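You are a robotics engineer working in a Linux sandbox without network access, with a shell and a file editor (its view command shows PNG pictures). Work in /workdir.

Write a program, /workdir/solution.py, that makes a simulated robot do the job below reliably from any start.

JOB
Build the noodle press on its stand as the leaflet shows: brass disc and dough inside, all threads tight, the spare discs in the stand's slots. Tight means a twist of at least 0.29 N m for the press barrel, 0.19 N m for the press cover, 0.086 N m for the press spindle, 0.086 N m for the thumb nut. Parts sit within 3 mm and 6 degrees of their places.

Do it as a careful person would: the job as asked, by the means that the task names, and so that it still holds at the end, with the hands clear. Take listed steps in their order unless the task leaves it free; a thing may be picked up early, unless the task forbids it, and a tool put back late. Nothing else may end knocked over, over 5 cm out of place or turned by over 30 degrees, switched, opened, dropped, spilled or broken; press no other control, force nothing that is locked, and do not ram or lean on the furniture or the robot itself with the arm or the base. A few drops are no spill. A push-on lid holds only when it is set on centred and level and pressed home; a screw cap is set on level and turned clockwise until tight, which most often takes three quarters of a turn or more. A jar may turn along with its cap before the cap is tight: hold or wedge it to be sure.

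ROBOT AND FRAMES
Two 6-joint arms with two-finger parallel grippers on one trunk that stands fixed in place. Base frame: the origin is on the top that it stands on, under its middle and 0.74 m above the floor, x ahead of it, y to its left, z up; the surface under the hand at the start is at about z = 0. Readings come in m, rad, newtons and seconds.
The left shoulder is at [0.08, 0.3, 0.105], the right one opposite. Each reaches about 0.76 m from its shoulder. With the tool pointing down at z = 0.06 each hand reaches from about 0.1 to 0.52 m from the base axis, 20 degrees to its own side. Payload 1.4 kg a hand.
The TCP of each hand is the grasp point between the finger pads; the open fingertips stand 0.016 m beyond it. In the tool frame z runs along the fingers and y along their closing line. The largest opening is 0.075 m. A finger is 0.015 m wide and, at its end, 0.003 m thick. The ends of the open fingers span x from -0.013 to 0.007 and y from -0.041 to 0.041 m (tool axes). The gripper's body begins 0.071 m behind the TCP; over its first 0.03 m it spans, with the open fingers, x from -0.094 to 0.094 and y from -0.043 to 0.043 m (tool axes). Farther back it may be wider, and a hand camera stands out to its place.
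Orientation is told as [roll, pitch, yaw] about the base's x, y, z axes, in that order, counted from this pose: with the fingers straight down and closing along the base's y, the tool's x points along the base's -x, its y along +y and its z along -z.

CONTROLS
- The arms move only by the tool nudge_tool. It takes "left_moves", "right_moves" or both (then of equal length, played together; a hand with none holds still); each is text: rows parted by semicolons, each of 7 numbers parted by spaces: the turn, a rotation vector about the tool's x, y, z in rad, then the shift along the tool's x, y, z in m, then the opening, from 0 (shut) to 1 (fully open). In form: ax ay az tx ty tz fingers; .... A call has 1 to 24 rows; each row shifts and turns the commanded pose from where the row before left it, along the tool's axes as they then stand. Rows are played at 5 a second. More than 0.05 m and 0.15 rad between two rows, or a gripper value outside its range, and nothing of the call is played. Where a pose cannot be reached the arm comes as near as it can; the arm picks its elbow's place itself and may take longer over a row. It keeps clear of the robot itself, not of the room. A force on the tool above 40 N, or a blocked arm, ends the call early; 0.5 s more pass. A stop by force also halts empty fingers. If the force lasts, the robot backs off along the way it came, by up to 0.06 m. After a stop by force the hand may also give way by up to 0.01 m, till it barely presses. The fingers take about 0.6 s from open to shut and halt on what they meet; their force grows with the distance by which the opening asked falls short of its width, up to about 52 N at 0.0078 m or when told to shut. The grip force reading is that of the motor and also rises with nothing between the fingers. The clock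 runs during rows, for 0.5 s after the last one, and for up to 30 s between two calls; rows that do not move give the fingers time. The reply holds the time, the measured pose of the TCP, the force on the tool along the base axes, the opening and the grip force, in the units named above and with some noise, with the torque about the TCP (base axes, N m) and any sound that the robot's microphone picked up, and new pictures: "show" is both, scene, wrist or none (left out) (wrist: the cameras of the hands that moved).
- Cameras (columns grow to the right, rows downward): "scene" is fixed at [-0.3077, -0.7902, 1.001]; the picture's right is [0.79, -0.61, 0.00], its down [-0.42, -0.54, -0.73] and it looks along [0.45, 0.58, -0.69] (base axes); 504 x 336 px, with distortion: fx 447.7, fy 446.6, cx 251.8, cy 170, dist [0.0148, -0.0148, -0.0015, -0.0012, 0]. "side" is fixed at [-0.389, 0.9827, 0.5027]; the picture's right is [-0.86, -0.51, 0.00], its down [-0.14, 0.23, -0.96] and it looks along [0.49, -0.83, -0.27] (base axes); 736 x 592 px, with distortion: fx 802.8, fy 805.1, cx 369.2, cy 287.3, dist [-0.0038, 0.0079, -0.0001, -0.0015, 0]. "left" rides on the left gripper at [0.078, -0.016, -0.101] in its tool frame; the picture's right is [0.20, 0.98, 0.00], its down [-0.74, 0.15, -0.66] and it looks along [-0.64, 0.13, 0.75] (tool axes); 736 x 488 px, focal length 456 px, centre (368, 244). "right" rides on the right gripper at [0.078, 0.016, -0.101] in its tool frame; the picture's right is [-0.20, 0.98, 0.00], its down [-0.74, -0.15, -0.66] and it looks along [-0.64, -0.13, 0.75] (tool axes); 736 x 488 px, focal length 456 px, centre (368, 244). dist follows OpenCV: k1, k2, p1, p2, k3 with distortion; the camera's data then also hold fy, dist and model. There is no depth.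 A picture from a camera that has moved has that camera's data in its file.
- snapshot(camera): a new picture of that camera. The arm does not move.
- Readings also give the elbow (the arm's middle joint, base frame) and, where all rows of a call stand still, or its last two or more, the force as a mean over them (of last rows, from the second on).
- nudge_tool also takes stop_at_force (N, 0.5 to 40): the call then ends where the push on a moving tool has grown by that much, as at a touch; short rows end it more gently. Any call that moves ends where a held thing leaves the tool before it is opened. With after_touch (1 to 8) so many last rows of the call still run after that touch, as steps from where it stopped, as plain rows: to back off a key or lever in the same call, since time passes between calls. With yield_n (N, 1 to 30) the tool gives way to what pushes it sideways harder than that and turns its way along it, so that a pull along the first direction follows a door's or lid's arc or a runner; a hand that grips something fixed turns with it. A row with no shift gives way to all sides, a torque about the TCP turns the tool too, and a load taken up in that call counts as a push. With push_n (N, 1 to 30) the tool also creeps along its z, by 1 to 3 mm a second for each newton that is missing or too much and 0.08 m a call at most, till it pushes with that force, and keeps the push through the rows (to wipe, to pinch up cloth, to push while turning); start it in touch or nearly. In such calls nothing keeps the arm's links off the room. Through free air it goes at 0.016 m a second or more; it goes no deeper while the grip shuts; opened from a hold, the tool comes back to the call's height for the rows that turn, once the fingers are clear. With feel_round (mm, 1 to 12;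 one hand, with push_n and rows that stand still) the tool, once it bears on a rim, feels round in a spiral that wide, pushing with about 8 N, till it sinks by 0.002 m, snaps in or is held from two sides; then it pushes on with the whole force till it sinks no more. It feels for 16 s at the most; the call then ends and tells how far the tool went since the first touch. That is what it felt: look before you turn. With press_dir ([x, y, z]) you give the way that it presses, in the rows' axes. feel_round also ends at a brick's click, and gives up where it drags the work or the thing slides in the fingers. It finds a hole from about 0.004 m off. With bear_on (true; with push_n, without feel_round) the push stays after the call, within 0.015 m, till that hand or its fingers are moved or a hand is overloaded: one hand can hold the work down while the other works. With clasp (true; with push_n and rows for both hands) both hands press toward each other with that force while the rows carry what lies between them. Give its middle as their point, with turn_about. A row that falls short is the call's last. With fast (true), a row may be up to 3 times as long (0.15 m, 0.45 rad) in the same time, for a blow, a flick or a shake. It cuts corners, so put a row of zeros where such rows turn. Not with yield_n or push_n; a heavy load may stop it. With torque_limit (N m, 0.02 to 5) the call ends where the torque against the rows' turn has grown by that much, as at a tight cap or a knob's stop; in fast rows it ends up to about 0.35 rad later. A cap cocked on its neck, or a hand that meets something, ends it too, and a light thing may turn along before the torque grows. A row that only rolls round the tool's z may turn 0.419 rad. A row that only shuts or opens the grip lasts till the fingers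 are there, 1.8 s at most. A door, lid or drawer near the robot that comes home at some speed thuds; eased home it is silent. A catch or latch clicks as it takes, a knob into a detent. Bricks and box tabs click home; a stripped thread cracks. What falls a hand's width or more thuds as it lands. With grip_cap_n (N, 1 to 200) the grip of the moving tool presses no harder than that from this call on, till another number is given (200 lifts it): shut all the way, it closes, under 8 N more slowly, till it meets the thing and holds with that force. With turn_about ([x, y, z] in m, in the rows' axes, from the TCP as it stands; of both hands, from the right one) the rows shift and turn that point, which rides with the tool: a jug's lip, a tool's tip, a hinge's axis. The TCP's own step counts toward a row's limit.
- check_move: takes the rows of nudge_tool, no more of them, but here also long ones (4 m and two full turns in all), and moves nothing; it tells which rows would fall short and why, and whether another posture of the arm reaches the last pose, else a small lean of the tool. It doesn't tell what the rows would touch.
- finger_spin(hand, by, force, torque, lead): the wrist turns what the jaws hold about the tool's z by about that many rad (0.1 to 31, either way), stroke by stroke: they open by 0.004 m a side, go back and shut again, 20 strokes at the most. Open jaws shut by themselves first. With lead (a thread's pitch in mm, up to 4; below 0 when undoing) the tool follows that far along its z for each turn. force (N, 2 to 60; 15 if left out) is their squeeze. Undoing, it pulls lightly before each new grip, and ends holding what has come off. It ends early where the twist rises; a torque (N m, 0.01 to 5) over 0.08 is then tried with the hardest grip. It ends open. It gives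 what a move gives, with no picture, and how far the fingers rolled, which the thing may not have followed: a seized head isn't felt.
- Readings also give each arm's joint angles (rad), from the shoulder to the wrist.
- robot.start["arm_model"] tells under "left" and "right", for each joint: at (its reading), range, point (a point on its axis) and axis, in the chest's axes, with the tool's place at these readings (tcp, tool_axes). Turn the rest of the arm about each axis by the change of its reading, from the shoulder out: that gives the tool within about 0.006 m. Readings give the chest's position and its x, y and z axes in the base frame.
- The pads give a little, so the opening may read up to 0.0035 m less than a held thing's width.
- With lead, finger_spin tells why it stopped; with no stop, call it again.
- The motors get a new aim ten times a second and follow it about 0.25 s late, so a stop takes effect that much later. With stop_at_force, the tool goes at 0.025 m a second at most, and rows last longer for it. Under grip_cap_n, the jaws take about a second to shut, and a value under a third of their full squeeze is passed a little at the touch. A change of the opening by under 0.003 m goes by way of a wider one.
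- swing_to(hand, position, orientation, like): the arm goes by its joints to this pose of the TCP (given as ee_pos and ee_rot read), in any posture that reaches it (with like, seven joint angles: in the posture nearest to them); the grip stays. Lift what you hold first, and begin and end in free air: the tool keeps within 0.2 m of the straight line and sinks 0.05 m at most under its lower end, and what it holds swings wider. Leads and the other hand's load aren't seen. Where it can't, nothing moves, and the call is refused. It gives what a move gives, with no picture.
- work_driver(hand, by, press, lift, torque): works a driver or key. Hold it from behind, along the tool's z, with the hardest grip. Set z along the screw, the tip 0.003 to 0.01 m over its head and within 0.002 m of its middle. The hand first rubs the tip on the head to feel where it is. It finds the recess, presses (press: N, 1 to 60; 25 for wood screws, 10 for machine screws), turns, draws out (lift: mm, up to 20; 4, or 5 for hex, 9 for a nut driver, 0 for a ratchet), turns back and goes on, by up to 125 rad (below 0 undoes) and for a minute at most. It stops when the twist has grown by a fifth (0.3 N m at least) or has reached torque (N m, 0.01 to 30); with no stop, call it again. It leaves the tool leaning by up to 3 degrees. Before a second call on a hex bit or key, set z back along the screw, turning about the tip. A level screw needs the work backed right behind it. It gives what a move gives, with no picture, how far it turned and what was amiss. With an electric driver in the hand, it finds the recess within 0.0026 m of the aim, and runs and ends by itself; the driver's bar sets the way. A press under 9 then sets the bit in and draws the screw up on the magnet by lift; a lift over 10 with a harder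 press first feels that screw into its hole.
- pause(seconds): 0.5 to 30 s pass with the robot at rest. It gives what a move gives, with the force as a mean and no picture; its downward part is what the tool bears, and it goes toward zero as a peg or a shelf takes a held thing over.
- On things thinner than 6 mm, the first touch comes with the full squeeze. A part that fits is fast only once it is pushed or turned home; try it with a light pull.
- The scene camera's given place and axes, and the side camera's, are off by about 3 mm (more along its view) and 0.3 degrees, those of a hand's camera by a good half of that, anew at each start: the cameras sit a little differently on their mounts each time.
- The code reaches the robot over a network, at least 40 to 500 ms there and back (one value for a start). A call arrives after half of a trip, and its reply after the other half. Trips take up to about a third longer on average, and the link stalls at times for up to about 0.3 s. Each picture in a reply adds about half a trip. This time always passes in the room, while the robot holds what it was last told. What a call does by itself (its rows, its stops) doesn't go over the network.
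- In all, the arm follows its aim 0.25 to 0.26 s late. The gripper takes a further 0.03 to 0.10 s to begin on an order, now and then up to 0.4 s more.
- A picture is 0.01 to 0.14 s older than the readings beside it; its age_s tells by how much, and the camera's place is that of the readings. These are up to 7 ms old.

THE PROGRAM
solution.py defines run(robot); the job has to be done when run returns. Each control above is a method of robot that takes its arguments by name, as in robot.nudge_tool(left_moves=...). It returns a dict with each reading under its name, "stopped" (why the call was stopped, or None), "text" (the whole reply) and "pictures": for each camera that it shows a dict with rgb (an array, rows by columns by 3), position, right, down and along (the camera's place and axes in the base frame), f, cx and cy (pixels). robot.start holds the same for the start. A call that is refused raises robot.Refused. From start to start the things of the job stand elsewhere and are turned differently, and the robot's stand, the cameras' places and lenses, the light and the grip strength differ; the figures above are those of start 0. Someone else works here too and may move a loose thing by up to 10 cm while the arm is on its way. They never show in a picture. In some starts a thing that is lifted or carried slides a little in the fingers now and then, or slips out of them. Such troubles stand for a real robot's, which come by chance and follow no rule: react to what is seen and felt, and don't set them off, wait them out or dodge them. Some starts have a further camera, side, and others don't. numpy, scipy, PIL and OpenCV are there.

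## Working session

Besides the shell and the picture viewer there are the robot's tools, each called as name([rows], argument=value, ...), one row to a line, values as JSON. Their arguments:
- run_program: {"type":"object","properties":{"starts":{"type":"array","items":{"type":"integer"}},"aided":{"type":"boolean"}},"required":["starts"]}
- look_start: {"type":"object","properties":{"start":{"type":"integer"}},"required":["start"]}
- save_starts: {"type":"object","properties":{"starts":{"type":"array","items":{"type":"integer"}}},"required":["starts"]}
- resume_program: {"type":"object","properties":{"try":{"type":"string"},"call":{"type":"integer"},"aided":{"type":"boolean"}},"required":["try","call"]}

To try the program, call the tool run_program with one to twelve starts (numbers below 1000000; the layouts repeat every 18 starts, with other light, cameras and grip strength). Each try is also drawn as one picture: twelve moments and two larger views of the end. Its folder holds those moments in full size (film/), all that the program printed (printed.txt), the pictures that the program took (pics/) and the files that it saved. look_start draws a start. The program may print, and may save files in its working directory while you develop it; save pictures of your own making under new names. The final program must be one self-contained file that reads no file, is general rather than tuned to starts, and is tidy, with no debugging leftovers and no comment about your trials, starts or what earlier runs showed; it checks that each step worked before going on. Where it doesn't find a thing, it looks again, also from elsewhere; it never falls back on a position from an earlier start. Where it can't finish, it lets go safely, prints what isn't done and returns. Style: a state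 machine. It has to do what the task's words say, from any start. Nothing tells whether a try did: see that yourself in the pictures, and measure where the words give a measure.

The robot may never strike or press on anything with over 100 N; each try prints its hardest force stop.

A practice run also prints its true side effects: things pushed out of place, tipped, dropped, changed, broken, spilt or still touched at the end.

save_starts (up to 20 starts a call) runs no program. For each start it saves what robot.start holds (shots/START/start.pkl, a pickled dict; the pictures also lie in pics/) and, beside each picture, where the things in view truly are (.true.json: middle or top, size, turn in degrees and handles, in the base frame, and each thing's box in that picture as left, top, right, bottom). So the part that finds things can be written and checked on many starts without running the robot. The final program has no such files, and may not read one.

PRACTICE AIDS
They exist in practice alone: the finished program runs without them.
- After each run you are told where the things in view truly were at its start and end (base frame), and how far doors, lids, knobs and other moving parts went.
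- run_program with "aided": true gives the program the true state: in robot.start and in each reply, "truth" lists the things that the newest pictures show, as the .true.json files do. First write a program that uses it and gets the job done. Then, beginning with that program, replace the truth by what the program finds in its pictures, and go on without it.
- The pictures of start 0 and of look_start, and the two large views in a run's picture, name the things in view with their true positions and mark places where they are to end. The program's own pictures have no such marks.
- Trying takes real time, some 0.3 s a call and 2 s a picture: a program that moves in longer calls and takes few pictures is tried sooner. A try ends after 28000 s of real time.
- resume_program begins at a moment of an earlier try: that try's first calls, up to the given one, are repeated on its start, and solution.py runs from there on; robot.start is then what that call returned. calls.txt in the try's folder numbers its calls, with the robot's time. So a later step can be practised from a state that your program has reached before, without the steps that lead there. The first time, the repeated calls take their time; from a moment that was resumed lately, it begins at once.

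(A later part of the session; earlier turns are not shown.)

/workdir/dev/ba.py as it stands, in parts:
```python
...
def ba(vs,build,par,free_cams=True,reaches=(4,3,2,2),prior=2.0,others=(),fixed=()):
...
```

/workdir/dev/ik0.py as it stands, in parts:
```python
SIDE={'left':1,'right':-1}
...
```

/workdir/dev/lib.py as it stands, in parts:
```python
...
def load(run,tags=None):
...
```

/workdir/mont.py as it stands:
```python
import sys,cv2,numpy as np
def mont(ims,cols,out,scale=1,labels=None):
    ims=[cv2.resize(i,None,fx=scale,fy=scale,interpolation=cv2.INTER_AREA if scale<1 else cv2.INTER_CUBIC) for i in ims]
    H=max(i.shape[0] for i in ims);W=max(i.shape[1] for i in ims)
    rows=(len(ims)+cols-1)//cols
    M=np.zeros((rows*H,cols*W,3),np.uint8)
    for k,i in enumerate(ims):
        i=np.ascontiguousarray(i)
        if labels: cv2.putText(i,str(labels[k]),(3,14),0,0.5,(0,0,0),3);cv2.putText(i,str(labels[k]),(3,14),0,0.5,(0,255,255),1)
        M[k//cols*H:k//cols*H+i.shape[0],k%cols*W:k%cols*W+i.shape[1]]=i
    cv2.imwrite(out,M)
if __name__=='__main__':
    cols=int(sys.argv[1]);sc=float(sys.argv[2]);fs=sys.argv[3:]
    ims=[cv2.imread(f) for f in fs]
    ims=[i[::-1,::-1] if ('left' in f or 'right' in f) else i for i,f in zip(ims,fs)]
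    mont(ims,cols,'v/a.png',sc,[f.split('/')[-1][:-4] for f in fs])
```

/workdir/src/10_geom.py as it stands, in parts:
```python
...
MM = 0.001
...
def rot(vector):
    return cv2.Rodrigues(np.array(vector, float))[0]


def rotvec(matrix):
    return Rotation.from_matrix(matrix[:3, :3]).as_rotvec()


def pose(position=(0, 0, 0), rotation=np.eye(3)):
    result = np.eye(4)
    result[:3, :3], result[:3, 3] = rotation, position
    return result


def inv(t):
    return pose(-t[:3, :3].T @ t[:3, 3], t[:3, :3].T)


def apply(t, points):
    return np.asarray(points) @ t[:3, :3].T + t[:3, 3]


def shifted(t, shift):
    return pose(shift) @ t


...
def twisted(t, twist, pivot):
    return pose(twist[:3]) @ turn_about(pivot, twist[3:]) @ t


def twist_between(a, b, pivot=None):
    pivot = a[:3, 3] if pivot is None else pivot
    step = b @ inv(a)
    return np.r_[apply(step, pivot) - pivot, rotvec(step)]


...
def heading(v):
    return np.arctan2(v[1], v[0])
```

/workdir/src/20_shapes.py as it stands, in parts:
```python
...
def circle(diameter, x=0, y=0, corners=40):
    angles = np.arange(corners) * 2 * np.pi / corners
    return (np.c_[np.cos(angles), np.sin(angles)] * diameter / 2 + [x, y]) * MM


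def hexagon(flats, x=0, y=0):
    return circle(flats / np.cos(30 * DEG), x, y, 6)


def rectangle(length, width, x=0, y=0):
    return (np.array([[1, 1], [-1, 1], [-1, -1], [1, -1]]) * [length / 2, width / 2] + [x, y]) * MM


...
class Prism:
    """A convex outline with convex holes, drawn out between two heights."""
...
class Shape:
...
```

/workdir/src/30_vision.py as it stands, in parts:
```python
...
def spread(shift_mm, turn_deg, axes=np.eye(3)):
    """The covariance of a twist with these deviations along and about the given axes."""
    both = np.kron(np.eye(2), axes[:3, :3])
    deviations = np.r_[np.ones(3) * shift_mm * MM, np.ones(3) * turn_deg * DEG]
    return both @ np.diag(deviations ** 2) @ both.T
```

View /workdir/v/a.png

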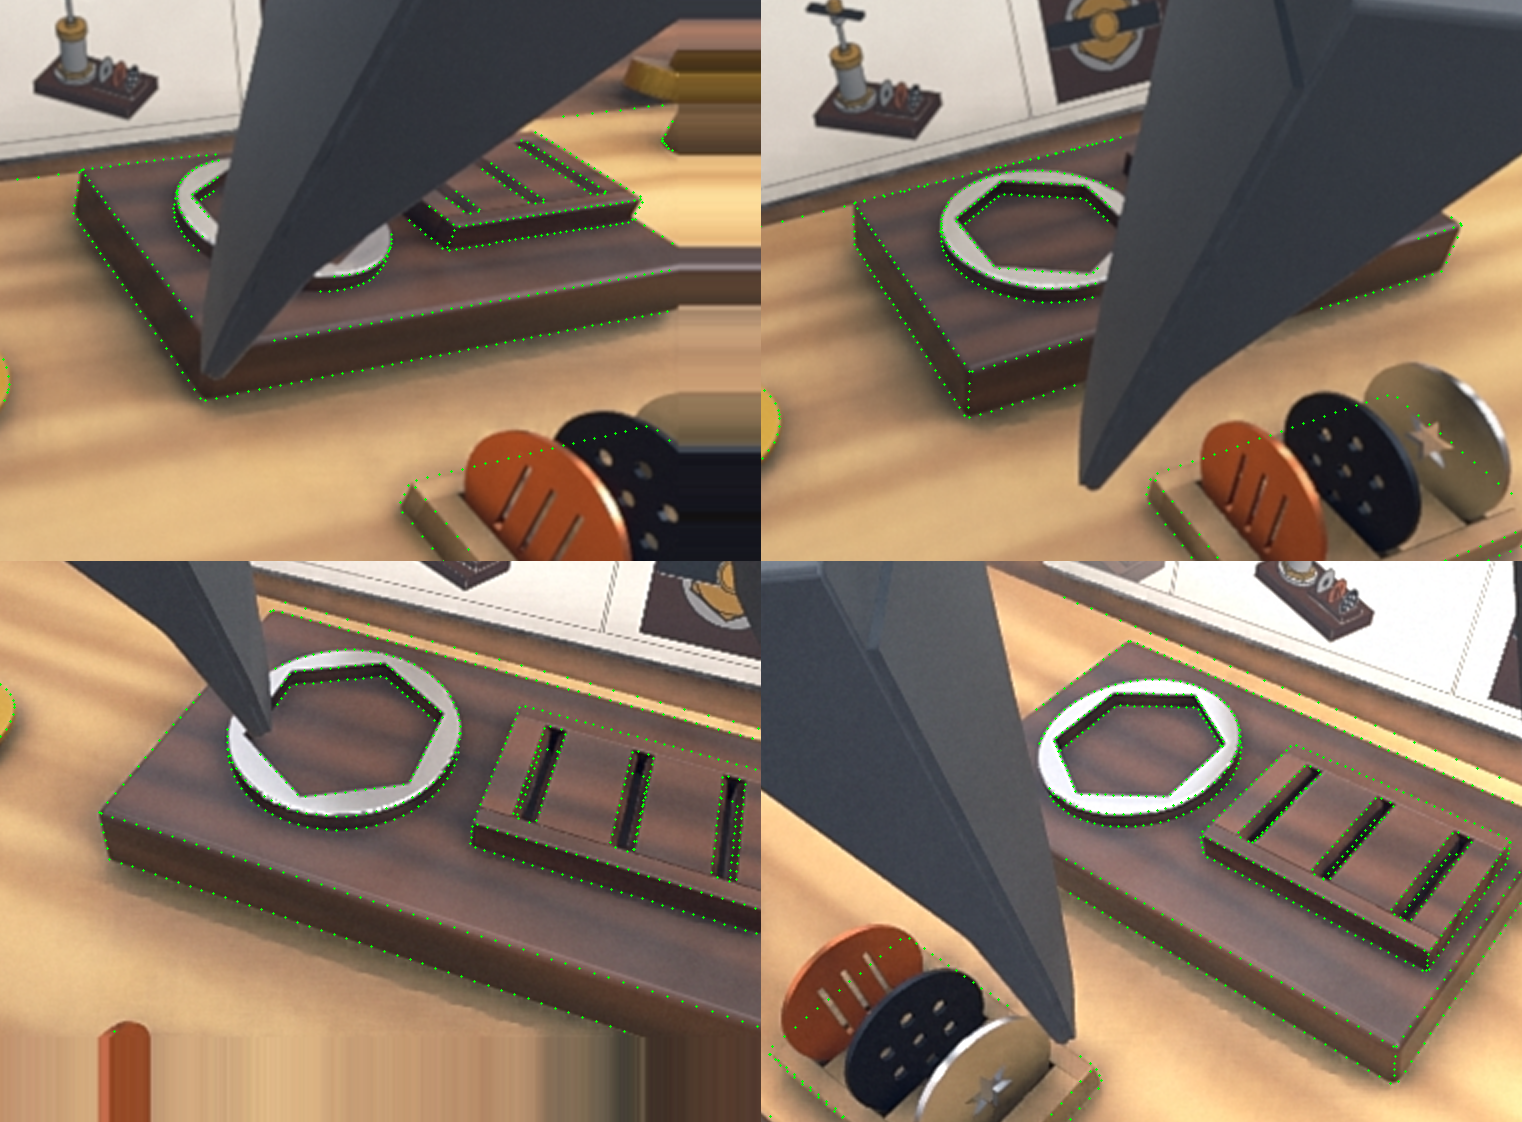

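```bash
cd /workdir/dev; cat > g6.py <<'E'
from ba import *
cams=pickle.load(open('cams.pkl','rb'));vs=[]
for run in cams:
    a=load(run,('cal','small'))
    for v,(c,s) in zip(a,cams[run]): v.camera=c
    vs+=[v for v in a if v.l['tag']=='cal'][::2]
if len(sys.argv)>1:
    for v in vs: v.lab=cv2.GaussianBlur(((v.rgb/255.)**2.2*130).astype(np.float32),(0,0),0.6)
def build(p):
    globals().update({'_'+k:v for k,v in p.items()})
    return Shape(Prism(rectangle(260,600),0,12,bevel=_bb,spacing=10,rims=(False,True)),
     Prism(rectangle(_sl,_sw,_x,_y),12,_sh,bevel=_sb,spacing=4.1),
     Prism(circle(_so,_sx,_sy),_sh,_soh,[hexagon(_hex,_sx,_sy)],spacing=3),
     Prism(rectangle(_kl,_kw,_kx,_ky),_sh,_kh,[rectangle(_tl,_tw,_kx,_ky+i*30) for i in(-1,0,1)],spacing=3.1),
     Prism(rectangle(_rl,_rw,_rx,_ry),12,_rh,spacing=4.1),
     Prism(circle(_hd,_hx,_hy),12,_hh,[circle(_hi,_hx,_hy)],spacing=4.1),
     Prism(circle(_dd,_dx,_dy),_dz-2,_dz,spacing=4)),pose([0.29,0,0])
par=dict(sl=110,sw=205,x=40,y=-20,bb=3,sh=37,sb=3,so=76.5,sx=40,sy=25,soh=43,hex=57.5,kl=54,kw=88,kx=40,ky=-72,kh=48,tl=41,tw=7,rl=54,rw=90,rx=-89.5,ry=0,rh=23,hd=28,hi=13,hx=85,hy=-255,hh=40,dd=46,dx=10,dy=165,dz=22)
par=ba(vs,build,par,reaches=(4,3,2,2,2,2))
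E
export OMP_NUM_THREADS=1 OPENBLAS_NUM_THREADS=1; python3 g6.py > o1 & python3 g6.py lin > o2; wait; cat o1 o2
```

```text
res 0.20 n 49787 sl=110.60 sw=205.96 x=40.63 y=-19.73 bb=4.45 sh=36.92 sb=4.82 so=76.38 sx=40.50 sy=25.36 soh=43.33 hex=57.45 kl=53.81 kw=88.19 kx=40.26 ky=-71.87 kh=47.58 tl=41.01 tw=7.21 rl=53.65 rw=90.35 rx=-89.42 ry=0.10 rh=22.92 hd=28.00 hi=12.48 hx=84.96 hy=-254.73 hh=39.02 dd=46.33 dx=10.25 dy=165.45 dz=21.23
res 0.21 n 49031 sl=110.11 sw=205.48 x=40.58 y=-19.75 bb=4.48 sh=36.77 sb=3.73 so=76.10 sx=40.34 sy=25.40 soh=43.50 hex=57.81 kl=53.89 kw=88.03 kx=40.11 ky=-71.91 kh=47.74 tl=41.35 tw=7.54 rl=53.71 rw=90.54 rx=-89.50 ry=0.14 rh=23.10 hd=27.99 hi=12.80 hx=84.88 hy=-254.78 hh=39.13 dd=46.30 dx=10.23 dy=165.47 dz=21.22
```

```bash
cd /workdir/dev; cat > g6.py <<'E'
from ba import *
cams=pickle.load(open('cams.pkl','rb'));vs=[]
for run in cams:
    a=load(run,('cal','small'))
    for v,(c,s) in zip(a,cams[run]): v.camera=c
    vs+=[v for v in a if v.l['tag']=='cal'][int(sys.argv[1])::2]
def build(p):
    globals().update({'_'+k:v for k,v in p.items()})
    return Shape(Prism(rectangle(_bl,_bw,_bx,_by),_b0,_b1,bevel=2,spacing=10.3),
     Prism(rectangle(_sl,_sw,_x,_y),_s0,_sh,bevel=_sb,spacing=4.1),
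     Prism(circle(_so,_sx,_sy),_f,_soh,[hexagon(_hex,_sx,_sy)],spacing=3),
     Prism(rectangle(_kl,_kw,_kx,_ky),_f,_kh,[rectangle(_tl,_tw,_kx,_ky+i*30) for i in(-1,0,1)],spacing=3.1),
     Prism(rectangle(_rl,_rw,_rx,_ry),12,_rh,spacing=4.1),
     Prism(circle(_hd,85,-255),12,40,[circle(_hi,85,-255)],spacing=4.1),
     Prism(circle(_dd,10,165),20,22,spacing=4)),pose([0.29,0,0])
par=dict(bl=260,bw=600,bx=0,by=0,b0=0,b1=12,s0=12,f=38,sl=110,sw=205,x=40,y=-20,sh=38,sb=3,so=76.5,sx=40,sy=25,soh=44,hex=57.5,kl=54,kw=88,kx=40,ky=-72,kh=49,tl=41,tw=7,rl=54,rw=90,rx=-89.5,ry=0,rh=24,hd=28,hi=13,dd=46)
for v in vs: v.camera=shifted(v.camera,[0,0,0.0007])
par=ba(vs,build,par,reaches=(4,3,3,2,2,2,2))
E
export OMP_NUM_THREADS=1 OPENBLAS_NUM_THREADS=1; python3 g6.py 0 > o1 & python3 g6.py 1 > o2; wait; cat o1 o2
```

```text
res 0.18 n 50684 bl=259.47 bw=599.33(0.2) bx=-0.13 by=-0.15 b0=1.98(0.3) b1=11.68 s0=13.38 f=37.94 sl=110.39 sw=205.64 x=40.21 y=-20.05 sh=38.05 sb=4.67(0.2) so=76.25 sx=40.15 sy=24.98 soh=44.41 hex=57.38 kl=53.73 kw=88.03 kx=39.95 ky=-72.08 kh=48.63 tl=40.95 tw=7.21 rl=53.76 rw=88.82 rx=-89.73 ry=-0.22 rh=23.16 hd=27.62 hi=12.89 dd=46.48
res 0.17 n 51253 bl=259.58 bw=599.42(0.2) bx=-0.20 by=-0.13 b0=1.37(0.2) b1=11.62 s0=13.52 f=38.04 sl=110.13 sw=205.34 x=40.09 y=-20.09 sh=38.03 sb=4.26(0.2) so=76.24 sx=40.04 sy=24.97 soh=44.45 hex=57.32 kl=53.71 kw=88.07 kx=39.82 ky=-72.07 kh=48.70 tl=40.91 tw=7.17 rl=53.62 rw=88.50 rx=-89.79 ry=-0.13 rh=23.06 hd=27.63 hi=12.94 dd=46.42
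```

```bash
cd /workdir; cat > src/25_parts.py <<'E'
# The board with what is fixed to it. Its frame lies on the table under its middle.
SOCKET = np.array([40, 25, 38]) * MM
SLOT_Y = {"steel disc": -42, "copper disc": -72, "black disc": -102}
BOARD = Shape(
    Prism(rectangle(259.6, 599.4), 1.5, 11.7, bevel=2, spacing=10),
    Prism(rectangle(110.2, 205.5, 40.1, -20), 13.4, 38, bevel=4.4, spacing=4),
    Prism(circle(76.25, 40, 25), 38, 44.4, [hexagon(57.35, 40, 25)], spacing=3),
    Prism(rectangle(53.7, 88, 39.9, -72), 38, 48.7,
          [rectangle(41, 7.2, 39.9, y) for y in SLOT_Y.values()], spacing=4),
    Prism(rectangle(53.7, 88.6, -89.8, 0), 12, 23.1, spacing=5),
    Prism(circle(27.6, 85, -255), 12, 40, [circle(12.9, 85, -255, 20)], spacing=4))


E
cat > src/40_kin.py <<'E'
# ---------------------------------------------------------------------------------------------
# Kinematics of one arm
# ---------------------------------------------------------------------------------------------

FINGERS_DOWN = np.diag([-1.0, 1.0, -1.0])
UPPER_ARM, FOREARM, WRIST = np.array([0, 0, 0.264]), np.array([0.245, 0, 0.06]), 0.074
WRIST_TO_TCP = np.array([0.044, 0, 0.1663])
JOINT_LOW = np.array([-2.5, -1.5359, 0.035 - np.pi / 2, -1.5359 - np.pi / 2, -1.5359, -2.0595])
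JOINT_HIGH = np.array([2.5, 2.059, 3.054 - np.pi / 2, 1.5359 - np.pi / 2, 1.5359, 2.0595])


def shoulder(hand):
    return np.array([0.06, 0.3 * SIDE[hand], 0.105])


def chain(hand, angles):
    """The tool's pose, and a point on each joint's axis and its direction."""
    links = (0.02 * X, UPPER_ARM, FOREARM, -WRIST * Z, 0 * X, FINGERS_DOWN @ WRIST_TO_TCP)
    position, rotation, points, axes = shoulder(hand), np.eye(3), [], []
    for angle, axis, link in zip(angles, (Z, Y, Y, Y, X, Z), links):
        points.append(position)
        axes.append(rotation @ axis)
        rotation = rotation @ rot(angle * axis)
        position = position + rotation @ link
    return pose(position, rotation @ FINGERS_DOWN), np.array(points), np.array(axes)


def jacobian(hand, angles):
    tool, points, axes = chain(hand, angles)
    return np.c_[np.cross(axes, tool[:3, 3] - points), axes].T


def joints(hand, tool):
    """The joint angles for a tool pose and how far they stay from their ends (below 0: no way)."""
    wrist = apply(tool, -WRIST_TO_TCP) - shoulder(hand)
    swivel = heading(wrist)
    r = rot(-swivel * Z) @ tool[:3, :3] @ FINGERS_DOWN
    pitch = np.arctan2(r[0, 2], r[2, 2])
    out = np.hypot(*wrist[:2]) - 0.02 + WRIST * np.sin(pitch)
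    up = wrist[2] + WRIST * np.cos(pitch)
    upper, fore = np.linalg.norm(UPPER_ARM), np.linalg.norm(FOREARM)
    cosine = np.clip((out ** 2 + up ** 2 - upper ** 2 - fore ** 2) / (2 * upper * fore), -1, 1)
    bend = np.arccos(cosine)
    lift = np.arctan2(out, up) - np.arctan2(fore * np.sin(bend), upper + fore * cosine)
    elbow = bend - np.arctan2(FOREARM[0], FOREARM[2])
    angles = np.array([swivel, lift, elbow, pitch - lift - elbow,
                       np.arcsin(np.clip(-r[1, 2], -1, 1)), np.arctan2(r[1, 0], r[1, 1])])
    return angles, min((angles - JOINT_LOW).min(), (JOINT_HIGH - angles).min(), bend - 0.15)


E
cd dev; cat > k1.py <<'E'
from lib import *
cams=pickle.load(open('cams.pkl','rb'));P=pose([0.29,0,0]);out={}
for run in cams:
    vs=load(run,('cal','small'))
    for v,(c,s) in zip(vs,cams[run]):
        v.camera=c; f=Fit([v],BOARD,P,spread(5,2),(6,4,2,2),pivot=v.read[:3,3]); true=P@inv(f.place)@v.camera@inv(v.mount)
        q=joints(v.hand,v.read)[0]; qc=joints(v.hand,pose(*v.l['cmd']))[0]
        out.setdefault((run,v.hand),[]).append(dict(q=q,qc=qc,read=v.read,true=true,info=f.information,score=f.score,tag=v.l['tag']))
pickle.dump(out,open('kin.pkl','wb'))
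E
python3 k1.py; cat > k2.py <<'E'
from lib import *
D=pickle.load(open('kin.pkl','rb'))
U=np.array([MM]*3+[DEG]*3)
img=np.full((4*170,6*250,3),255,np.uint8)
for r,((run,h),L) in enumerate(D.items()):
    print(run,h,'score %.2f'%min(l['score'] for l in L),'sd',np.median([np.sqrt(np.diag(np.linalg.inv(l['info']))) for l in L],0)/U)
    dq=np.array([joints(h,l['true'])[0]-l['q'] for l in L])*1000; q=np.array([l['q'] for l in L]); e=np.array([l['qc']-l['q'] for l in L])
    print(dq.mean(0),dq.std(0))
    for j in range(6):
        x=(q[:,j]-q[:,j].min())/np.ptp(q[:,j])*230+10+250*j; y=85+170*r-(dq[:,j]-dq[:,j].mean())*4
        cv2.rectangle(img,(250*j,170*r),(250*j+249,170*r+169),(0,0,0))
        for a,b_,c in zip(x,y,e[:,j]): cv2.circle(img,(int(a),int(b_)),2,(0,0,255) if c>0 else (255,0,0),-1)
cv2.imwrite('../v/a.png',img)
E
python3 k2.py
```

```text
006_start12 left score 0.56 sd [0.23 0.2  0.29 0.04 0.08 0.05]
[24.46 21.11 -8.28 35.75 27.94  8.3 ] [14.39  9.04 12.72  8.69  7.95 15.37]
006_start12 right score 0.26 sd [0.23 0.19 0.25 0.05 0.07 0.05]
[ 2.22  1.06  3.31  4.74 -9.24 -1.59] [14.4  12.56  9.15  5.23 14.05 10.4 ]
006_start30 left score 0.47 sd [0.23 0.21 0.29 0.05 0.08 0.05]
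[22.11 22.61 -9.14 36.12 30.28 10.58] [14.54  8.45 14.35 10.3   7.88 15.28]
006_start30 right score 0.52 sd [0.23 0.2  0.25 0.05 0.07 0.05]
[  3.96  -5.79   7.74   2.93 -10.59  -0.41] [2.73 3.13 2.46 2.56 2.51 2.91]
```

View /workdir/v/a.png

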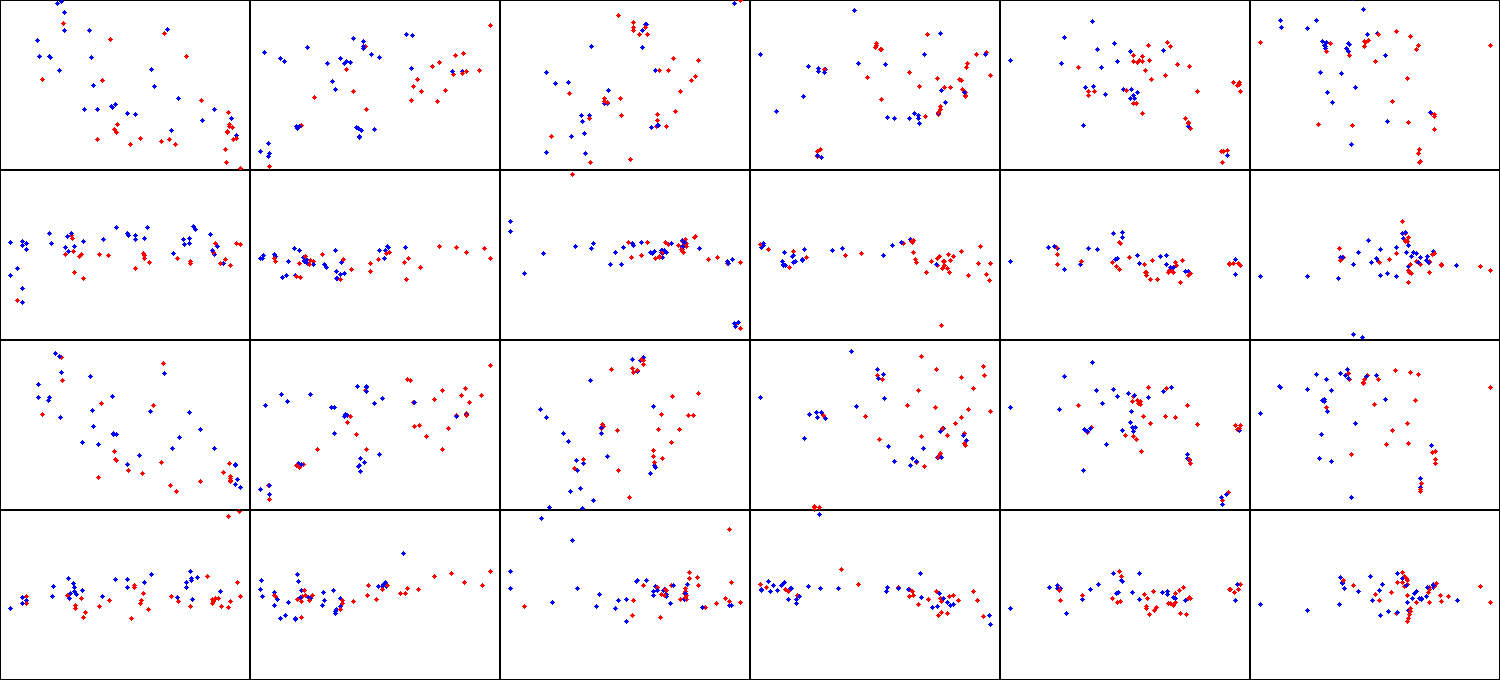

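```bash
cd /workdir/dev; cat > k3.py <<'E'
from lib import *
D=pickle.load(open('kin.pkl','rb'))
U=np.array([MM]*3+[DEG]*3)
def tw(T,pt,R): return np.c_[np.r_[R,np.zeros((3,3))],np.r_[np.cross(R.T,T[:3,3]-pt).T,R]]
def feats(h,l):
    q=l['q'];T,P,A=chain(h,q);J=jacobian(h,q);e=l['qc']-q
    F={}
    F['off']=(J,0.02)
    F['tool']=(tw(T,T[:3,3],T[:3,:3]),np.array([0.01]*3+[0.05]*3))
    F['base']=(tw(T,P[0],np.eye(3)),np.array([0.005]*3+[0.02]*3))
    F['back']=(J*np.clip(e/0.004,-1,1),0.003)
    c=[(P[2]*.5+P[1]*.5,1.4),(P[3]*.5+P[2]*.5,1.0),(P[3]*.5+P[4]*.5,.8),(P[4]+0.08*T[:3,2],0.8)]
    tau=np.array([sum(m*np.cross(p-P[j],-9.8*Z)@A[j] for p,m in c[min(max(j-1,0),3):]) for j in range(6)])
    F['grav']=(J*tau,0.005)
    F['sin']=(np.c_[J*np.sin(q),J*np.cos(q)],0.01)
    F['links']=(np.hstack([tw(T,P[j],Rj) for j,Rj in zip(range(1,6),[rot(q[0]*Z)@rot(a*Y)@rot(b*X) for a,b in((0,0),(q[1],0),(q[1]+q[2],0),(q[1:4].sum(),0),(q[1:4].sum(),q[4]))])]),np.tile([0.002]*3+[0.01]*3,5))
    F['wrot']=(tw(T,T[:3,3],np.eye(3))[:,3:],0.03)
    return F
for names in(['off','tool'],['off','tool','back'],['off','tool','back','grav'],['off','tool','back','grav','base'],['off','tool','back','grav','sin'],['off','tool','back','grav','base','links']):
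  print(names)
  for (run,h),L in D.items():
    L=[l for l in L if l['score']>0.45]
    Fs=[feats(h,l) for l in L];A=[np.hstack([F[n][0] for n in names]) for F in Fs];sd=np.hstack([np.ones(Fs[0][n][0].shape[1])*Fs[0][n][1] for n in names])
    y=[twist_between(l['read'],l['true']) for l in L];W=[np.linalg.inv(np.linalg.inv(l['info'])+spread(0.3,0.06)) for l in L]
    x=np.linalg.solve(sum(a.T@w@a for a,w in zip(A,W))+np.diag(sd**-2.),sum(a.T@w@b for a,w,b in zip(A,W,y)))
    r=np.array([b-a@x for a,b in zip(A,y)])/U
    print('  ',run,h,np.sqrt((r**2).mean(0)))
    if len(names)==4: print('      ',*[1000*x[i:i+6] for i in range(0,24,6)])
E
python3 k3.py
```

```text
['off', 'tool']
   006_start12 left [1.22 2.34 1.32 0.18 0.26 0.2 ]
   006_start12 right [0.55 0.54 0.61 0.13 0.14 0.17]
   006_start30 left [1.39 2.62 1.73 0.2  0.28 0.21]
   006_start30 right [0.53 0.65 0.73 0.15 0.13 0.18]
['off', 'tool', 'back']
   006_start12 left [1.12 2.1  1.24 0.2  0.22 0.18]
   006_start12 right [0.47 0.4  0.58 0.13 0.13 0.13]
   006_start30 left [1.3  2.53 1.67 0.23 0.25 0.17]
   006_start30 right [0.55 0.49 0.72 0.14 0.12 0.16]
['off', 'tool', 'back', 'grav']
   006_start12 left [1.03 1.98 1.04 0.25 0.15 0.17]
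       [  9.29  17.21 -57.15  44.96  34.47   2.9 ] [ -1.45   1.52   2.98   3.56   3.59 -19.77] [-3.88 -0.91 -0.88  0.02 -0.15 -1.67] [ 0.   -1.01  8.5   3.38 -4.25  0.  ]
   006_start12 right [0.4  0.31 0.5  0.12 0.12 0.13]
       [ 1.39 -3.41 32.59 -2.39 -5.72 -0.04] [-0.27 -0.27 -0.84  4.28  0.85  0.53] [-2.68 -0.69 -0.42 -0.41 -0.95 -0.35] [ 0.    0.46 -4.45  9.34  6.61  0.  ]
   006_start30 left [1.14 2.4  1.33 0.3  0.18 0.18]
       [ 12.33  22.71 -81.97  47.49  34.29   2.63] [  0.19   0.5    3.9    2.81   7.28 -17.01] [-2.85  0.16  0.06  0.12 -0.73 -1.94] [  0.    -1.38  11.5    1.75 -14.7    0.  ]
   006_start30 right [0.44 0.39 0.57 0.13 0.11 0.16]
       [-1.19 -8.38 44.71 -4.62 -8.01  0.51] [-0.86  0.8  -1.56  0.89 -2.73 -4.08] [-2.22 -1.08 -0.67 -0.59 -0.85 -1.08] [ 0.    0.74 -5.65 10.38  7.82 -0.  ]
['off', 'tool', 'back', 'grav', 'base']
   006_start12 left [0.36 0.35 0.28 0.07 0.11 0.09]
   006_start12 right [0.38 0.26 0.33 0.04 0.1  0.08]
   006_start30 left [0.41 0.49 0.36 0.07 0.11 0.12]
   006_start30 right [0.34 0.34 0.29 0.05 0.08 0.11]
['off', 'tool', 'back', 'grav', 'sin']
   006_start12 left [1.1  1.62 1.01 0.24 0.15 0.22]
   006_start12 right [0.37 0.27 0.48 0.12 0.12 0.12]
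   006_start30 left [1.17 1.87 1.3  0.28 0.17 0.27]
   006_start30 right [0.45 0.35 0.55 0.13 0.11 0.15]
['off', 'tool', 'back', 'grav', 'base', 'links']
   006_start12 left [0.33 0.35 0.23 0.06 0.08 0.08]
   006_start12 right [0.32 0.26 0.22 0.04 0.07 0.07]
   006_start30 left [0.42 0.48 0.31 0.07 0.09 0.11]
   006_start30 right [0.32 0.34 0.24 0.05 0.08 0.1 ]
```

```bash
cd /workdir/dev; cat > k4.py <<'E'
from lib import *
from scipy.optimize import least_squares
D=pickle.load(open('kin.pkl','rb'))
U=np.array([MM]*3+[DEG]*3)
def gravity(h,q):
    T,P,A=chain(h,q)
    c=[(P[2]*.5+P[1]*.5,1.4),(P[3]*.5+P[2]*.5,1.0),(P[3]*.5+P[4]*.5,.8),(P[4]+0.08*T[:3,2],0.8)]
    return np.array([sum(m*np.cross(p-P[j],-9.8*Z)@A[j] for p,m in c[min(max(j-1,0),3):]) for j in range(6)])
def model(h,l,x):
    q=l['q']+x[:6]+x[6:12]*l['tau']+x[12:18]*l['b']
    return twisted(chain(h,q)[0],x[18:24],shoulder(h)*[1,1,0])@pose(x[24:27],rot(x[27:30]))
for name,sd in(('all',np.r_[[.05]*6,[.005]*6,[.003]*6,[.02]*3,[.05]*3,[.003]*3,[.02]*3]),('tight tool',np.r_[[.05]*6,[.005]*6,[.003]*6,[.02]*3,[.05]*3,[.0005]*3,[.003]*3])):
  print(name)
  for (run,h),L in D.items():
    L=[l for l in L if l['score']>0.45]
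    for l in L: l['tau']=gravity(h,l['q']);l['b']=np.clip((l['qc']-l['q'])/0.004,-1,1);l['W']=np.linalg.cholesky(np.linalg.inv(np.linalg.inv(l['info'])+spread(0.2,0.04))).T
    s=least_squares(lambda z:np.r_[np.hstack([l['W']@twist_between(model(h,l,z*sd),l['true']) for l in L]),z],np.zeros(30),max_nfev=5);x=s.x*sd
    r=np.array([twist_between(model(h,l,x),l['true']) for l in L])/U
    print('  ',run,h,np.sqrt((r**2).mean(0)));print('      ',*[np.round(1000*x[i:i+6],1) for i in range(0,30,6)])
E
python3 k4.py
```

```text
all
   006_start12 left [0.36 0.35 0.28 0.07 0.11 0.09]
       [-4.4  5.5 -2.1 45.8 24.  37. ] [ 0.   0.5  1.5  9.2 17.9 -0. ] [-3.1 -0.7 -0.4 -0.5 -0.8 -0.7] [ 13.7   1.5  -1.1   0.9 -16.9  -4.4] [-0.3  0.2  0.8  1.3 -0.1 -6.2]
   006_start12 right [0.39 0.26 0.34 0.04 0.1  0.08]
       [-0.  -4.5 11.6  3.3  1.  -1.3] [ 0.   0.8 -0.2  7.8 16.3  0. ] [-2.8 -0.4 -0.1 -0.1 -0.9 -0.1] [  4.2   0.4  -1.9  -2.7 -14.2  -0. ] [-0.3 -0.4 -1.7 -0.4  0.8  1. ]
   006_start30 left [0.41 0.48 0.36 0.07 0.12 0.11]
       [-3.4  0.7 -7.7 49.3 23.5 36.9] [ 0.   0.6  2.5  5.6 11.9  0. ] [-2.6 -0.3 -0.2 -0.5 -0.8 -1.2] [ 15.8  -0.1  -3.    2.6 -15.7  -3.4] [ 1.5 -0.8 -1.1 -0.1  1.4 -4.3]
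   006_start30 right [0.34 0.34 0.3  0.05 0.09 0.11]
       [-0.1 -3.7 13.1  1.9  0.7 -1.5] [ 0.   0.8 -0.   8.4 18.7 -0. ] [-2.4 -0.4 -0.1 -0.2 -0.9 -0.6] [  4.8  -1.2  -2.1  -2.1 -17.2  -0.2] [-1.2  1.1 -2.  -2.7 -2.3 -1.9]
tight tool
   006_start12 left [0.36 0.35 0.29 0.07 0.12 0.09]
       [-4.4  5.3 -2.1 45.9 24.  42.5] [ 0.   0.5  1.5  8.9 17.   0. ] [-3.1 -0.7 -0.4 -0.5 -0.8 -0.7] [ 13.7   1.5  -1.3   1.  -16.7  -4.4] [-0.3  0.4  0.5  1.2  0.  -0.8]
   006_start12 right [0.39 0.26 0.33 0.04 0.1  0.08]
       [-0.  -3.8 11.5  3.3  0.9 -1.5] [ 0.   0.8 -0.2  8.6 18.   0. ] [-2.8 -0.4 -0.1 -0.1 -0.9 -0.1] [  4.1   0.4  -1.5  -2.3 -14.6  -0.1] [-0.2 -0.4 -1.2 -0.5  0.7  0.7]
   006_start30 left [0.41 0.48 0.35 0.07 0.12 0.11]
       [-3.4  0.9 -7.7 49.2 23.4 42. ] [-0.   0.6  2.5  6.1 13.2  0. ] [-2.6 -0.3 -0.2 -0.5 -0.8 -1.2] [ 15.8  -0.1  -2.7   2.5 -16.   -3.4] [ 1.5 -0.6 -0.8 -0.1  1.4  0.7]
   006_start30 right [0.34 0.34 0.29 0.05 0.08 0.11]
       [-0.2 -3.  14.   1.6  0.7 -1.2] [ 0.   0.8 -0.2  9.5 20.6  0. ] [-2.4 -0.4 -0.1 -0.1 -0.9 -0.6] [  4.7  -1.2  -1.5  -1.6 -17.6  -0.2] [-1.1  1.  -1.4 -2.8 -2.5 -1.6]
```

```bash
cd /workdir; cat >> src/40_kin.py <<'E'
def gravity_load(hand, angles):
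    """Roughly the torque that the arm's own weight puts on each joint."""
    tool, points, axes = chain(hand, angles)
    centres = [*((points[1:4] + points[2:5]) / 2), points[4] + 0.08 * tool[:3, 2]]
    load = np.zeros(6)
    for last, (centre, newtons) in enumerate(zip(centres, (14, 10, 8, 8)), 2):
        load[:last] += (np.cross(centre - points[:last], -newtons * Z) * axes[:last]).sum(1)
    return load


class Calibration:
    """Where the tool truly is for given motor readings, learnt from pictures of the board.

    The unknowns are each joint's offset, sag and play, and the errors of the foot and the hand.
    """

    PRIOR = np.r_[[0.05] * 6, [0.002] * 3, [0.015] * 3, [0.003] * 6,
                  [0.02] * 3, [0.03] * 3, [0.001] * 3, [0.005] * 3]

    def __init__(self, hand):
        self.hand, self.records = hand, []
        self.values, self.covariance = np.zeros(30), np.diag(self.PRIOR ** 2)

    def joint_error(self, angles, lean):
        offset, sag, play = self.values[:18].reshape(3, 6)
        return offset + sag * gravity_load(self.hand, angles) + play * lean

    def ends(self):
        foot, hand = self.values[18:].reshape(2, 6)
        return twisted(np.eye(4), foot, shoulder(self.hand)), pose(hand[:3], rot(hand[3:]))

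    def tool(self, angles, lean=0):
        foot, hand = self.ends()
        return foot @ chain(self.hand, angles + self.joint_error(angles, lean))[0] @ hand

    def angles(self, tool):
        """The readings at which the tool is truly there, and their margin to the joints' ends."""
        foot, hand = self.ends()
        true, margin = joints(self.hand, inv(foot) @ tool @ inv(hand))
        angles = true - self.joint_error(true - self.values[:6], 0)
        stretched = true[2] + np.arctan2(FOREARM[0], FOREARM[2]) - 0.15
        return angles, min((angles - JOINT_LOW).min(), (JOINT_HIGH - angles).min(), stretched)

    def slopes(self, angles, lean):
        tool, by_joint = self.tool(angles), jacobian(self.hand, angles + self.values[:6])
        by_foot = np.eye(6)
        by_foot[:3, 3:] = np.cross(np.eye(3), tool[:3, 3] - shoulder(self.hand)).T
        return np.c_[by_joint, by_joint * gravity_load(self.hand, angles), by_joint * lean,
                     by_foot, np.kron(np.eye(2), tool[:3, :3])]

    def doubt(self, angles, lean):
        slopes = self.slopes(angles, lean)
        return slopes @ self.covariance @ slopes.T + spread(0.5, 0.15)

    def learn(self, angles, lean, tool, information):
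        noise = np.linalg.inv(information + np.eye(6)) + spread(0.3, 0.08)
        self.records.append((angles, lean, tool, np.linalg.inv(noise)))
        for _ in range(3 if len(self.records) < 6 else 1):
            total, pull = np.diag(self.PRIOR ** -2), -self.values / self.PRIOR ** 2
            for at, leaning, seen, weight in self.records:
                slopes, miss = self.slopes(at, leaning), twist_between(self.tool(at, leaning), seen)
                weight = weight / (1 + (miss @ weight @ miss / 30) * (len(self.records) >= 6))
                total += slopes.T @ weight @ slopes
                pull += slopes.T @ weight @ miss
            self.covariance = np.linalg.inv(total)
            self.values = self.values + self.covariance @ pull


E
cat > dev/x1.py <<'E'
np.set_printoptions(precision=1,suppress=True,linewidth=170)
FR=np.array([7,13.5,12.5,10.3,6.3,6.3])*MM
def run(robot):
    h='left'; st={'last':robot.start}
    def read(): r=st['last']; return pose(r[h+'_ee_pos'],Rotation.from_euler('xyz',r[h+'_ee_rot']).as_matrix()@FINGERS_DOWN)
    st['cmd']=read()
    def play(qs,g=1):
        rows=[]
        for q in qs:
            T=chain(h,q)[0];d=inv(st['cmd'])@T;st['cmd']=T
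            rows.append(' '.join('%.7f'%v for v in [*rotvec(d),*d[:3,3],g]))
        for i in range(0,len(rows),24): st['last']=robot.nudge_tool(left_moves=';'.join(rows[i:i+24]))
    def line(q,step=0.06):
        q0=joints(h,st['cmd'])[0];n=int(abs(q-q0).max()/step)+1
        return [q0+(q-q0)*(i+1)/n for i in range(n)]
    rng=np.random.default_rng(0); res={}
    def sync(q):
        T=chain(h,q)[0]; st['cmd']=T; st['last']=robot.swing_to(hand=h,position=list(T[:3,3]),orientation=list(Rotation.from_matrix(T[:3,:3]@FINGERS_DOWN).as_euler('xyz')))
    qa=joints(h,pose([0.33,0.1,0.15],rot(-0.6*Z)@rot(-0.4*Y)@FINGERS_DOWN))[0]
    play(line(qa)); sync(qa)
    for k in range(6):
      for name in('A','A2','B','C','D'):
        q0=qa+rng.normal(0,0.06,6); sg=np.sign(q0-joints(h,st['cmd'])[0])
        if name=='C': play(line(q0-sg*0.02)); play(line(q0+sg*FR,0.005)+[q0+sg*FR])
        else: play(line(q0))
        if name=='A': play([q0+sg*FR*a*(-1)**i for i,a in enumerate(np.linspace(2.5,0.8,22))]+[q0])
        if name=='A2': play([q0+sg*FR*a*(-1)**i for i,a in enumerate(np.linspace(2.2,1.0,10))]+[q0])
        if name=='B': play([q0+sg*FR*a*(-1)**i for i,a in enumerate(np.linspace(1.6,0.7,11)) for _ in(0,1)]+[q0])
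        if name=='D': play([q0+sg*FR*a*(-1)**i for i,a in enumerate(np.linspace(1.8,1.0,22))]+[q0])
        T=chain(h,q0)[0]
        res.setdefault(name,[]).append(np.r_[q0-joints(h,read())[0],twist_between(T,read())[:3]]*1000)
    for n,v in res.items(): print(n,np.mean(v,0),np.std(v,0))
    # press on the table
    for pit in(0,0.6):
        R=rot(0.0*Z)@rot(-pit*Y)@FINGERS_DOWN
        play(line(joints(h,pose([0.25,0.23,0.1],R))[0]),0)
        for z in(0.05,0.04,0.03,0.025,0.02,0.015,0.01,0.005):
            q0=joints(h,pose([0.25,0.23,z],R))[0]; play(line(q0,0.02)+[q0]*2,0)
            r=st['last'];F=np.r_[r['left_wrist_force'],r['left_torque']]
            print(z,1000*read()[:3,3],'e',1000*(q0-joints(h,read())[0]),F[:3],r['left_torque'],np.round(jacobian(h,q0).T@F,2).tolist(),r['stopped'])
            if abs(F[2])>18: break
        for d in([0,0.006,0,0,0,0],[0,-0.006,0,0,0,0],[0.006,0,0,0,0,0],[-0.006,0,0,0,0,0]):
            q0=joints(h,pose(np.array([0.25,0.23,z])+d[:3],R))[0]; play(line(q0,0.02)+[q0]*2,0)
            r=st['last'];F=np.r_[r['left_wrist_force'],r['left_torque']]
            print(d[:2],1000*read()[:3,3],'e',1000*(q0-joints(h,read())[0]),F[:3],r['left_torque'],np.round(jacobian(h,q0).T@F,2).tolist(),r['stopped'])
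        play(line(joints(h,pose([0.25,0.23,0.1],R))[0]),0)
E
cat src/10_geom.py src/40_kin.py dev/x1.py > solution.py
```

```text
(no output)
```

run_program(starts=[12])

```text
start 12: the program crashed; ended at 39 s after 16 calls; force stops 0; side effects: none; picture: runs/008_start12/film.png
truly, at the start (base frame, m): six-sided ring middle [0.176, 0.132, 0.02], turned -86.0 degrees; brass disc middle [0.3, 0.165, 0.021], turned -90.0 degrees; steel disc middle [0.201, -0.03, 0.035], turned 180.0 degrees; copper disc middle [0.201, 0.03, 0.035], turned 180.0 degrees; black disc middle [0.201, 0.0, 0.035], turned 180.0 degrees; dough roll middle [0.236, 0.354, 0.028], turned -145.0 degrees; piston middle [0.371, 0.35, 0.012], turned 178.0 degrees; cross handle middle [0.245, -0.255, 0.025], turned 0.0 degrees; press barrel middle [0.317, 0.357, 0.024], turned -2.0 degrees; press cover middle [0.435, -0.32, 0.019], turned -36.0 degrees; press spindle middle [0.375, -0.255, 0.064], turned -90.0 degrees; thumb nut middle [0.142, -0.186, 0.01], turned 79.0 degrees; egg pakoda middle [0.394, 0.471, 0.025], turned -60.0 degrees; red chutney pot middle [0.478, 0.471, 0.026], turned -90.0 degrees; egg pakoda middle [0.318, 0.471, 0.025], turned 160.0 degrees; platter middle [0.4, 0.51, 0.006], turned -90.0 degrees
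truly, at the end (base frame, m): six-sided ring middle [0.176, 0.132, 0.02], turned -86.0 degrees; brass disc middle [0.3, 0.165, 0.021], turned -90.0 degrees; steel disc middle [0.201, -0.03, 0.035], turned 180.0 degrees; copper disc middle [0.201, 0.03, 0.035], turned 180.0 degrees; black disc middle [0.201, 0.0, 0.035], turned 180.0 degrees; dough roll middle [0.236, 0.354, 0.028], turned -145.0 degrees; piston middle [0.371, 0.35, 0.012], turned 178.0 degrees; cross handle middle [0.245, -0.255, 0.025], turned 0.0 degrees; press barrel middle [0.317, 0.357, 0.024], turned -2.0 degrees; press cover middle [0.435, -0.32, 0.019], turned -36.0 degrees; press spindle middle [0.375, -0.255, 0.064], turned -90.0 degrees; thumb nut middle [0.142, -0.186, 0.01], turned 79.0 degrees; bamboo parts board middle [0.29, 0.0, 0.02], turned -90.0 degrees; press stand middle [0.33, -0.02, 0.031], turned -90.0 degrees; noodle press leaflet middle [0.546, 0.0, 0.133], turned -88.0 degrees; egg pakoda middle [0.318, 0.471, 0.025], turned 160.0 degrees
Traceback (most recent call last):
  File "solution.py", line 218, in run
    if name=='A2': play([q0+sg*FR*a*(-1)**i for i,a in enumerate(np.linspace(2.2,1.0,10))]+[q0])
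                   ~~~~^^^^^^^^^^^^^^^^^^^^^^^^^^^^^^^^^^^^^^^^^^^^^^^^^^^^^^^^^^^^^^^^^^^^^^^^^
  File "solution.py", line 203, in play
    for i in range(0,len(rows),24): st['last']=robot.nudge_tool(left_moves=';'.join(rows[i:i+24]))
                                               ~~~~~~~~~~~~~~~~^^^^^^^^^^^^^^^^^^^^^^^^^^^^^^^^^^^
Refused: row 2 steps farther than a row can; nothing moved
```

```bash
cd /workdir; head -14 runs/008_start12/printed.txt
```

```text
Traceback (most recent call last):
  File "solution.py", line 218, in run
    if name=='A2': play([q0+sg*FR*a*(-1)**i for i,a in enumerate(np.linspace(2.2,1.0,10))]+[q0])
                   ~~~~^^^^^^^^^^^^^^^^^^^^^^^^^^^^^^^^^^^^^^^^^^^^^^^^^^^^^^^^^^^^^^^^^^^^^^^^^
  File "solution.py", line 203, in play
    for i in range(0,len(rows),24): st['last']=robot.nudge_tool(left_moves=';'.join(rows[i:i+24]))
                                               ~~~~~~~~~~~~~~~~^^^^^^^^^^^^^^^^^^^^^^^^^^^^^^^^^^^
```

```bash
cd /workdir; sed -i 's/linspace(2.5,0.8,22)/linspace(1.9,0.6,22)/; s/linspace(2.2,1.0,10)/linspace(1.7,0.7,10)/; s/q0+sg\*FR\*a\*(-1)\*\*i for i,a in enumerate(np.linspace(1.8,1.0,22))/q0+np.array([1,1,-1,1,-1,1])*FR*a*(-1)**i for i,a in enumerate(np.linspace(1.9,0.6,22))/' dev/x1.py; cat src/10_geom.py src/40_kin.py dev/x1.py > solution.py
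```

```text
(no output)
```

run_program(starts=[12], aided=true)

```text
start 12: the program ran to its end; ended at 222 s after 90 calls; force stops 0; side effects: none; picture: runs/009_start12/film.png
truly, at the start (base frame, m): six-sided ring middle [0.176, 0.132, 0.02], turned -86.0 degrees; brass disc middle [0.3, 0.165, 0.021], turned -90.0 degrees; steel disc middle [0.201, -0.03, 0.035], turned 180.0 degrees; copper disc middle [0.201, 0.03, 0.035], turned 180.0 degrees; black disc middle [0.201, 0.0, 0.035], turned 180.0 degrees; dough roll middle [0.236, 0.354, 0.028], turned -145.0 degrees; piston middle [0.371, 0.35, 0.012], turned 178.0 degrees; cross handle middle [0.245, -0.255, 0.025], turned 0.0 degrees; press barrel middle [0.317, 0.357, 0.024], turned -2.0 degrees; press cover middle [0.435, -0.32, 0.019], turned -36.0 degrees; press spindle middle [0.375, -0.255, 0.064], turned -90.0 degrees; thumb nut middle [0.142, -0.186, 0.01], turned 79.0 degrees; egg pakoda middle [0.394, 0.471, 0.025], turned -60.0 degrees; red chutney pot middle [0.478, 0.471, 0.026], turned -90.0 degrees; egg pakoda middle [0.318, 0.471, 0.025], turned 160.0 degrees; platter middle [0.4, 0.51, 0.006], turned -90.0 degrees
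truly, at the end (base frame, m): six-sided ring middle [0.176, 0.132, 0.02], turned -86.0 degrees; brass disc middle [0.3, 0.165, 0.021], turned -90.0 degrees; steel disc middle [0.201, -0.03, 0.035], turned 180.0 degrees; copper disc middle [0.201, 0.03, 0.035], turned 180.0 degrees; black disc middle [0.201, 0.0, 0.035], turned 180.0 degrees; dough roll middle [0.236, 0.354, 0.028], turned -145.0 degrees; piston middle [0.371, 0.35, 0.012], turned 178.0 degrees; cross handle middle [0.245, -0.255, 0.025], turned 0.0 degrees; press barrel middle [0.317, 0.357, 0.024], turned -2.0 degrees; press cover middle [0.435, -0.32, 0.019], turned -36.0 degrees; press spindle middle [0.375, -0.255, 0.064], turned -90.0 degrees; thumb nut middle [0.142, -0.186, 0.01], turned 79.0 degrees; bamboo parts board middle [0.29, 0.0, 0.02], turned -90.0 degrees; egg pakoda middle [0.318, 0.471, 0.025], turned 160.0 degrees; press stand middle [0.33, -0.02, 0.031], turned -90.0 degrees; egg pakoda middle [0.394, 0.471, 0.025], turned -60.0 degrees
4   7.2   8.7] [ 0.5 -0.4 22.1] [0.13, -0.02, 0.01] [-0.03, -4.07, -4.12, 0.81, -0.19, 0.03] None
[0, 0.006] [250.9 231.3  26.6] e [  1.1  53.5  45.5 -77.9  24.3  -1.1] [ 0.7 -0.8 21.6] [0.12, 0.0, 0.02] [-0.09, -3.95, -4.12, 0.74, -0.23, 0.06] None
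[0, -0.006] [250.4 228.1  26.4] e [-18.2  62.3  36.3 -79.7   3.7  22.3] [-1.4  2.6 21.5] [0.07, -0.11, -0.04] [0.35, -3.83, -3.13, 1.33, 0.15, -0.15] None
[0.006, 0] [251.2 230.3  26.4] e [ -2.   63.7  31.3 -89.1   9.7   3.9] [-2.3 -0.6 19.7] [0.06, -0.11, 0.0] [-0.28, -3.58, -2.85, 1.23, -0.36, 0.03] None
[-0.006, 0] [250.1 229.2  26.9] e [ -8.3  52.5  51.8 -69.7   7.7  14.5] [ 1.4  0.1 22.7] [0.12, 0.02, -0.04] [0.08, -4.08, -4.46, 0.69, -0.1, -0.04] None
0.05 [249.9 230.4  52.7] e [ -5.3   5.9   8.3 -11.8   5.4   3.4] [0.  0.3 1.7] [0.03, 0.06, -0.02] [0.04, -0.23, -0.47, -0.05, 0.07, -0.05] None
0.04 [250.  231.4  42.4] e [ -9.5  10.2   4.8 -10.4   5.2   4.9] [-1.2  0.3  0.9] [0.02, 0.06, -0.01] [-0.04, -0.02, 0.09, 0.25, -0.03, -0.03] None
0.03 [251.3 230.2  35.5] e [ -6.   13.1  14.  -16.7   3.2   2.8] [-1.   1.4  4.7] [0.06, 0.13, 0.01] [0.21, -0.59, -0.97, 0.07, 0.26, -0.09] None
0.025 [253.2 229.6  35.1] e [ -6.9  19.2  27.3 -27.2   2.7   5. ] [-4.7  1.2 10.4] [0.07, 0.17, 0.01] [-0.09, -1.32, -1.86, 0.32, 0.11, -0.08] None
0.02 [255.1 229.   34.4] e [ -7.8  27.   38.4 -36.1   2.3   6.9] [-5.2  0.9 12.2] [0.05, 0.13, 0.02] [-0.17, -1.64, -2.35, 0.18, 0.08, -0.05] None
0.015 [258.5 227.4  33.3] e [ -5.9  31.2  46.6 -32.9  -0.6   8.9] [-5.1  1.  14.3] [0.08, 0.15, 0.02] [-0.15, -1.97, -2.96, 0.02, 0.16, -0.07] None
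0.01 [262.8 226.1  33. ] e [ -7.4  39.4  54.1 -27.1  -3.2  10.7] [-7.4  1.1 16.5] [0.09, 0.17, 0.03] [-0.28, -2.12, -2.93, 0.31, 0.08, -0.07] None
0.005 [265.1 225.2  33.1] e [ -6.8  51.1  65.6 -37.6  -5.4  11.7] [-7.7  1.8 17.3] [0.08, 0.2, 0.05] [-0.15, -2.15, -2.88, 0.4, 0.18, -0.08] None
[0, 0.006] [265.9 225.4  32.9] e [ 25.7  32.1  71.8 -28.6 -22.  -16.9] [-9.2  1.  17.5] [0.11, 0.2, 0.05] [-0.35, -2.03, -2.65, 0.6, 0.01, -0.06] None
[0, -0.006] [267.5 221.1  32.2] e [ 13.   37.5  63.1 -25.1 -54.    5.3] [-8.7  4.9 16.4] [0.13, 0.14, -0.01] [0.26, -1.81, -1.79, 1.0, 0.57, -0.3] None
[0.006, 0] [272.  221.8  32.3] e [ 27.5  37.   65.2 -27.  -40.2 -14.3] [-10.3   0.6  16.9] [0.14, 0.16, 0.05] [-0.55, -2.0, -2.11, 0.82, -0.11, -0.06] None
[-0.006, 0] [271.  220.2  33.7] e [  2.3  -1.4  75.9  26.8 -29.3   5.1] [-3.4  1.3 13.1] [0.1, 0.1, -0.01] [-0.01, -1.79, -2.94, -0.21, 0.31, -0.12] None
```

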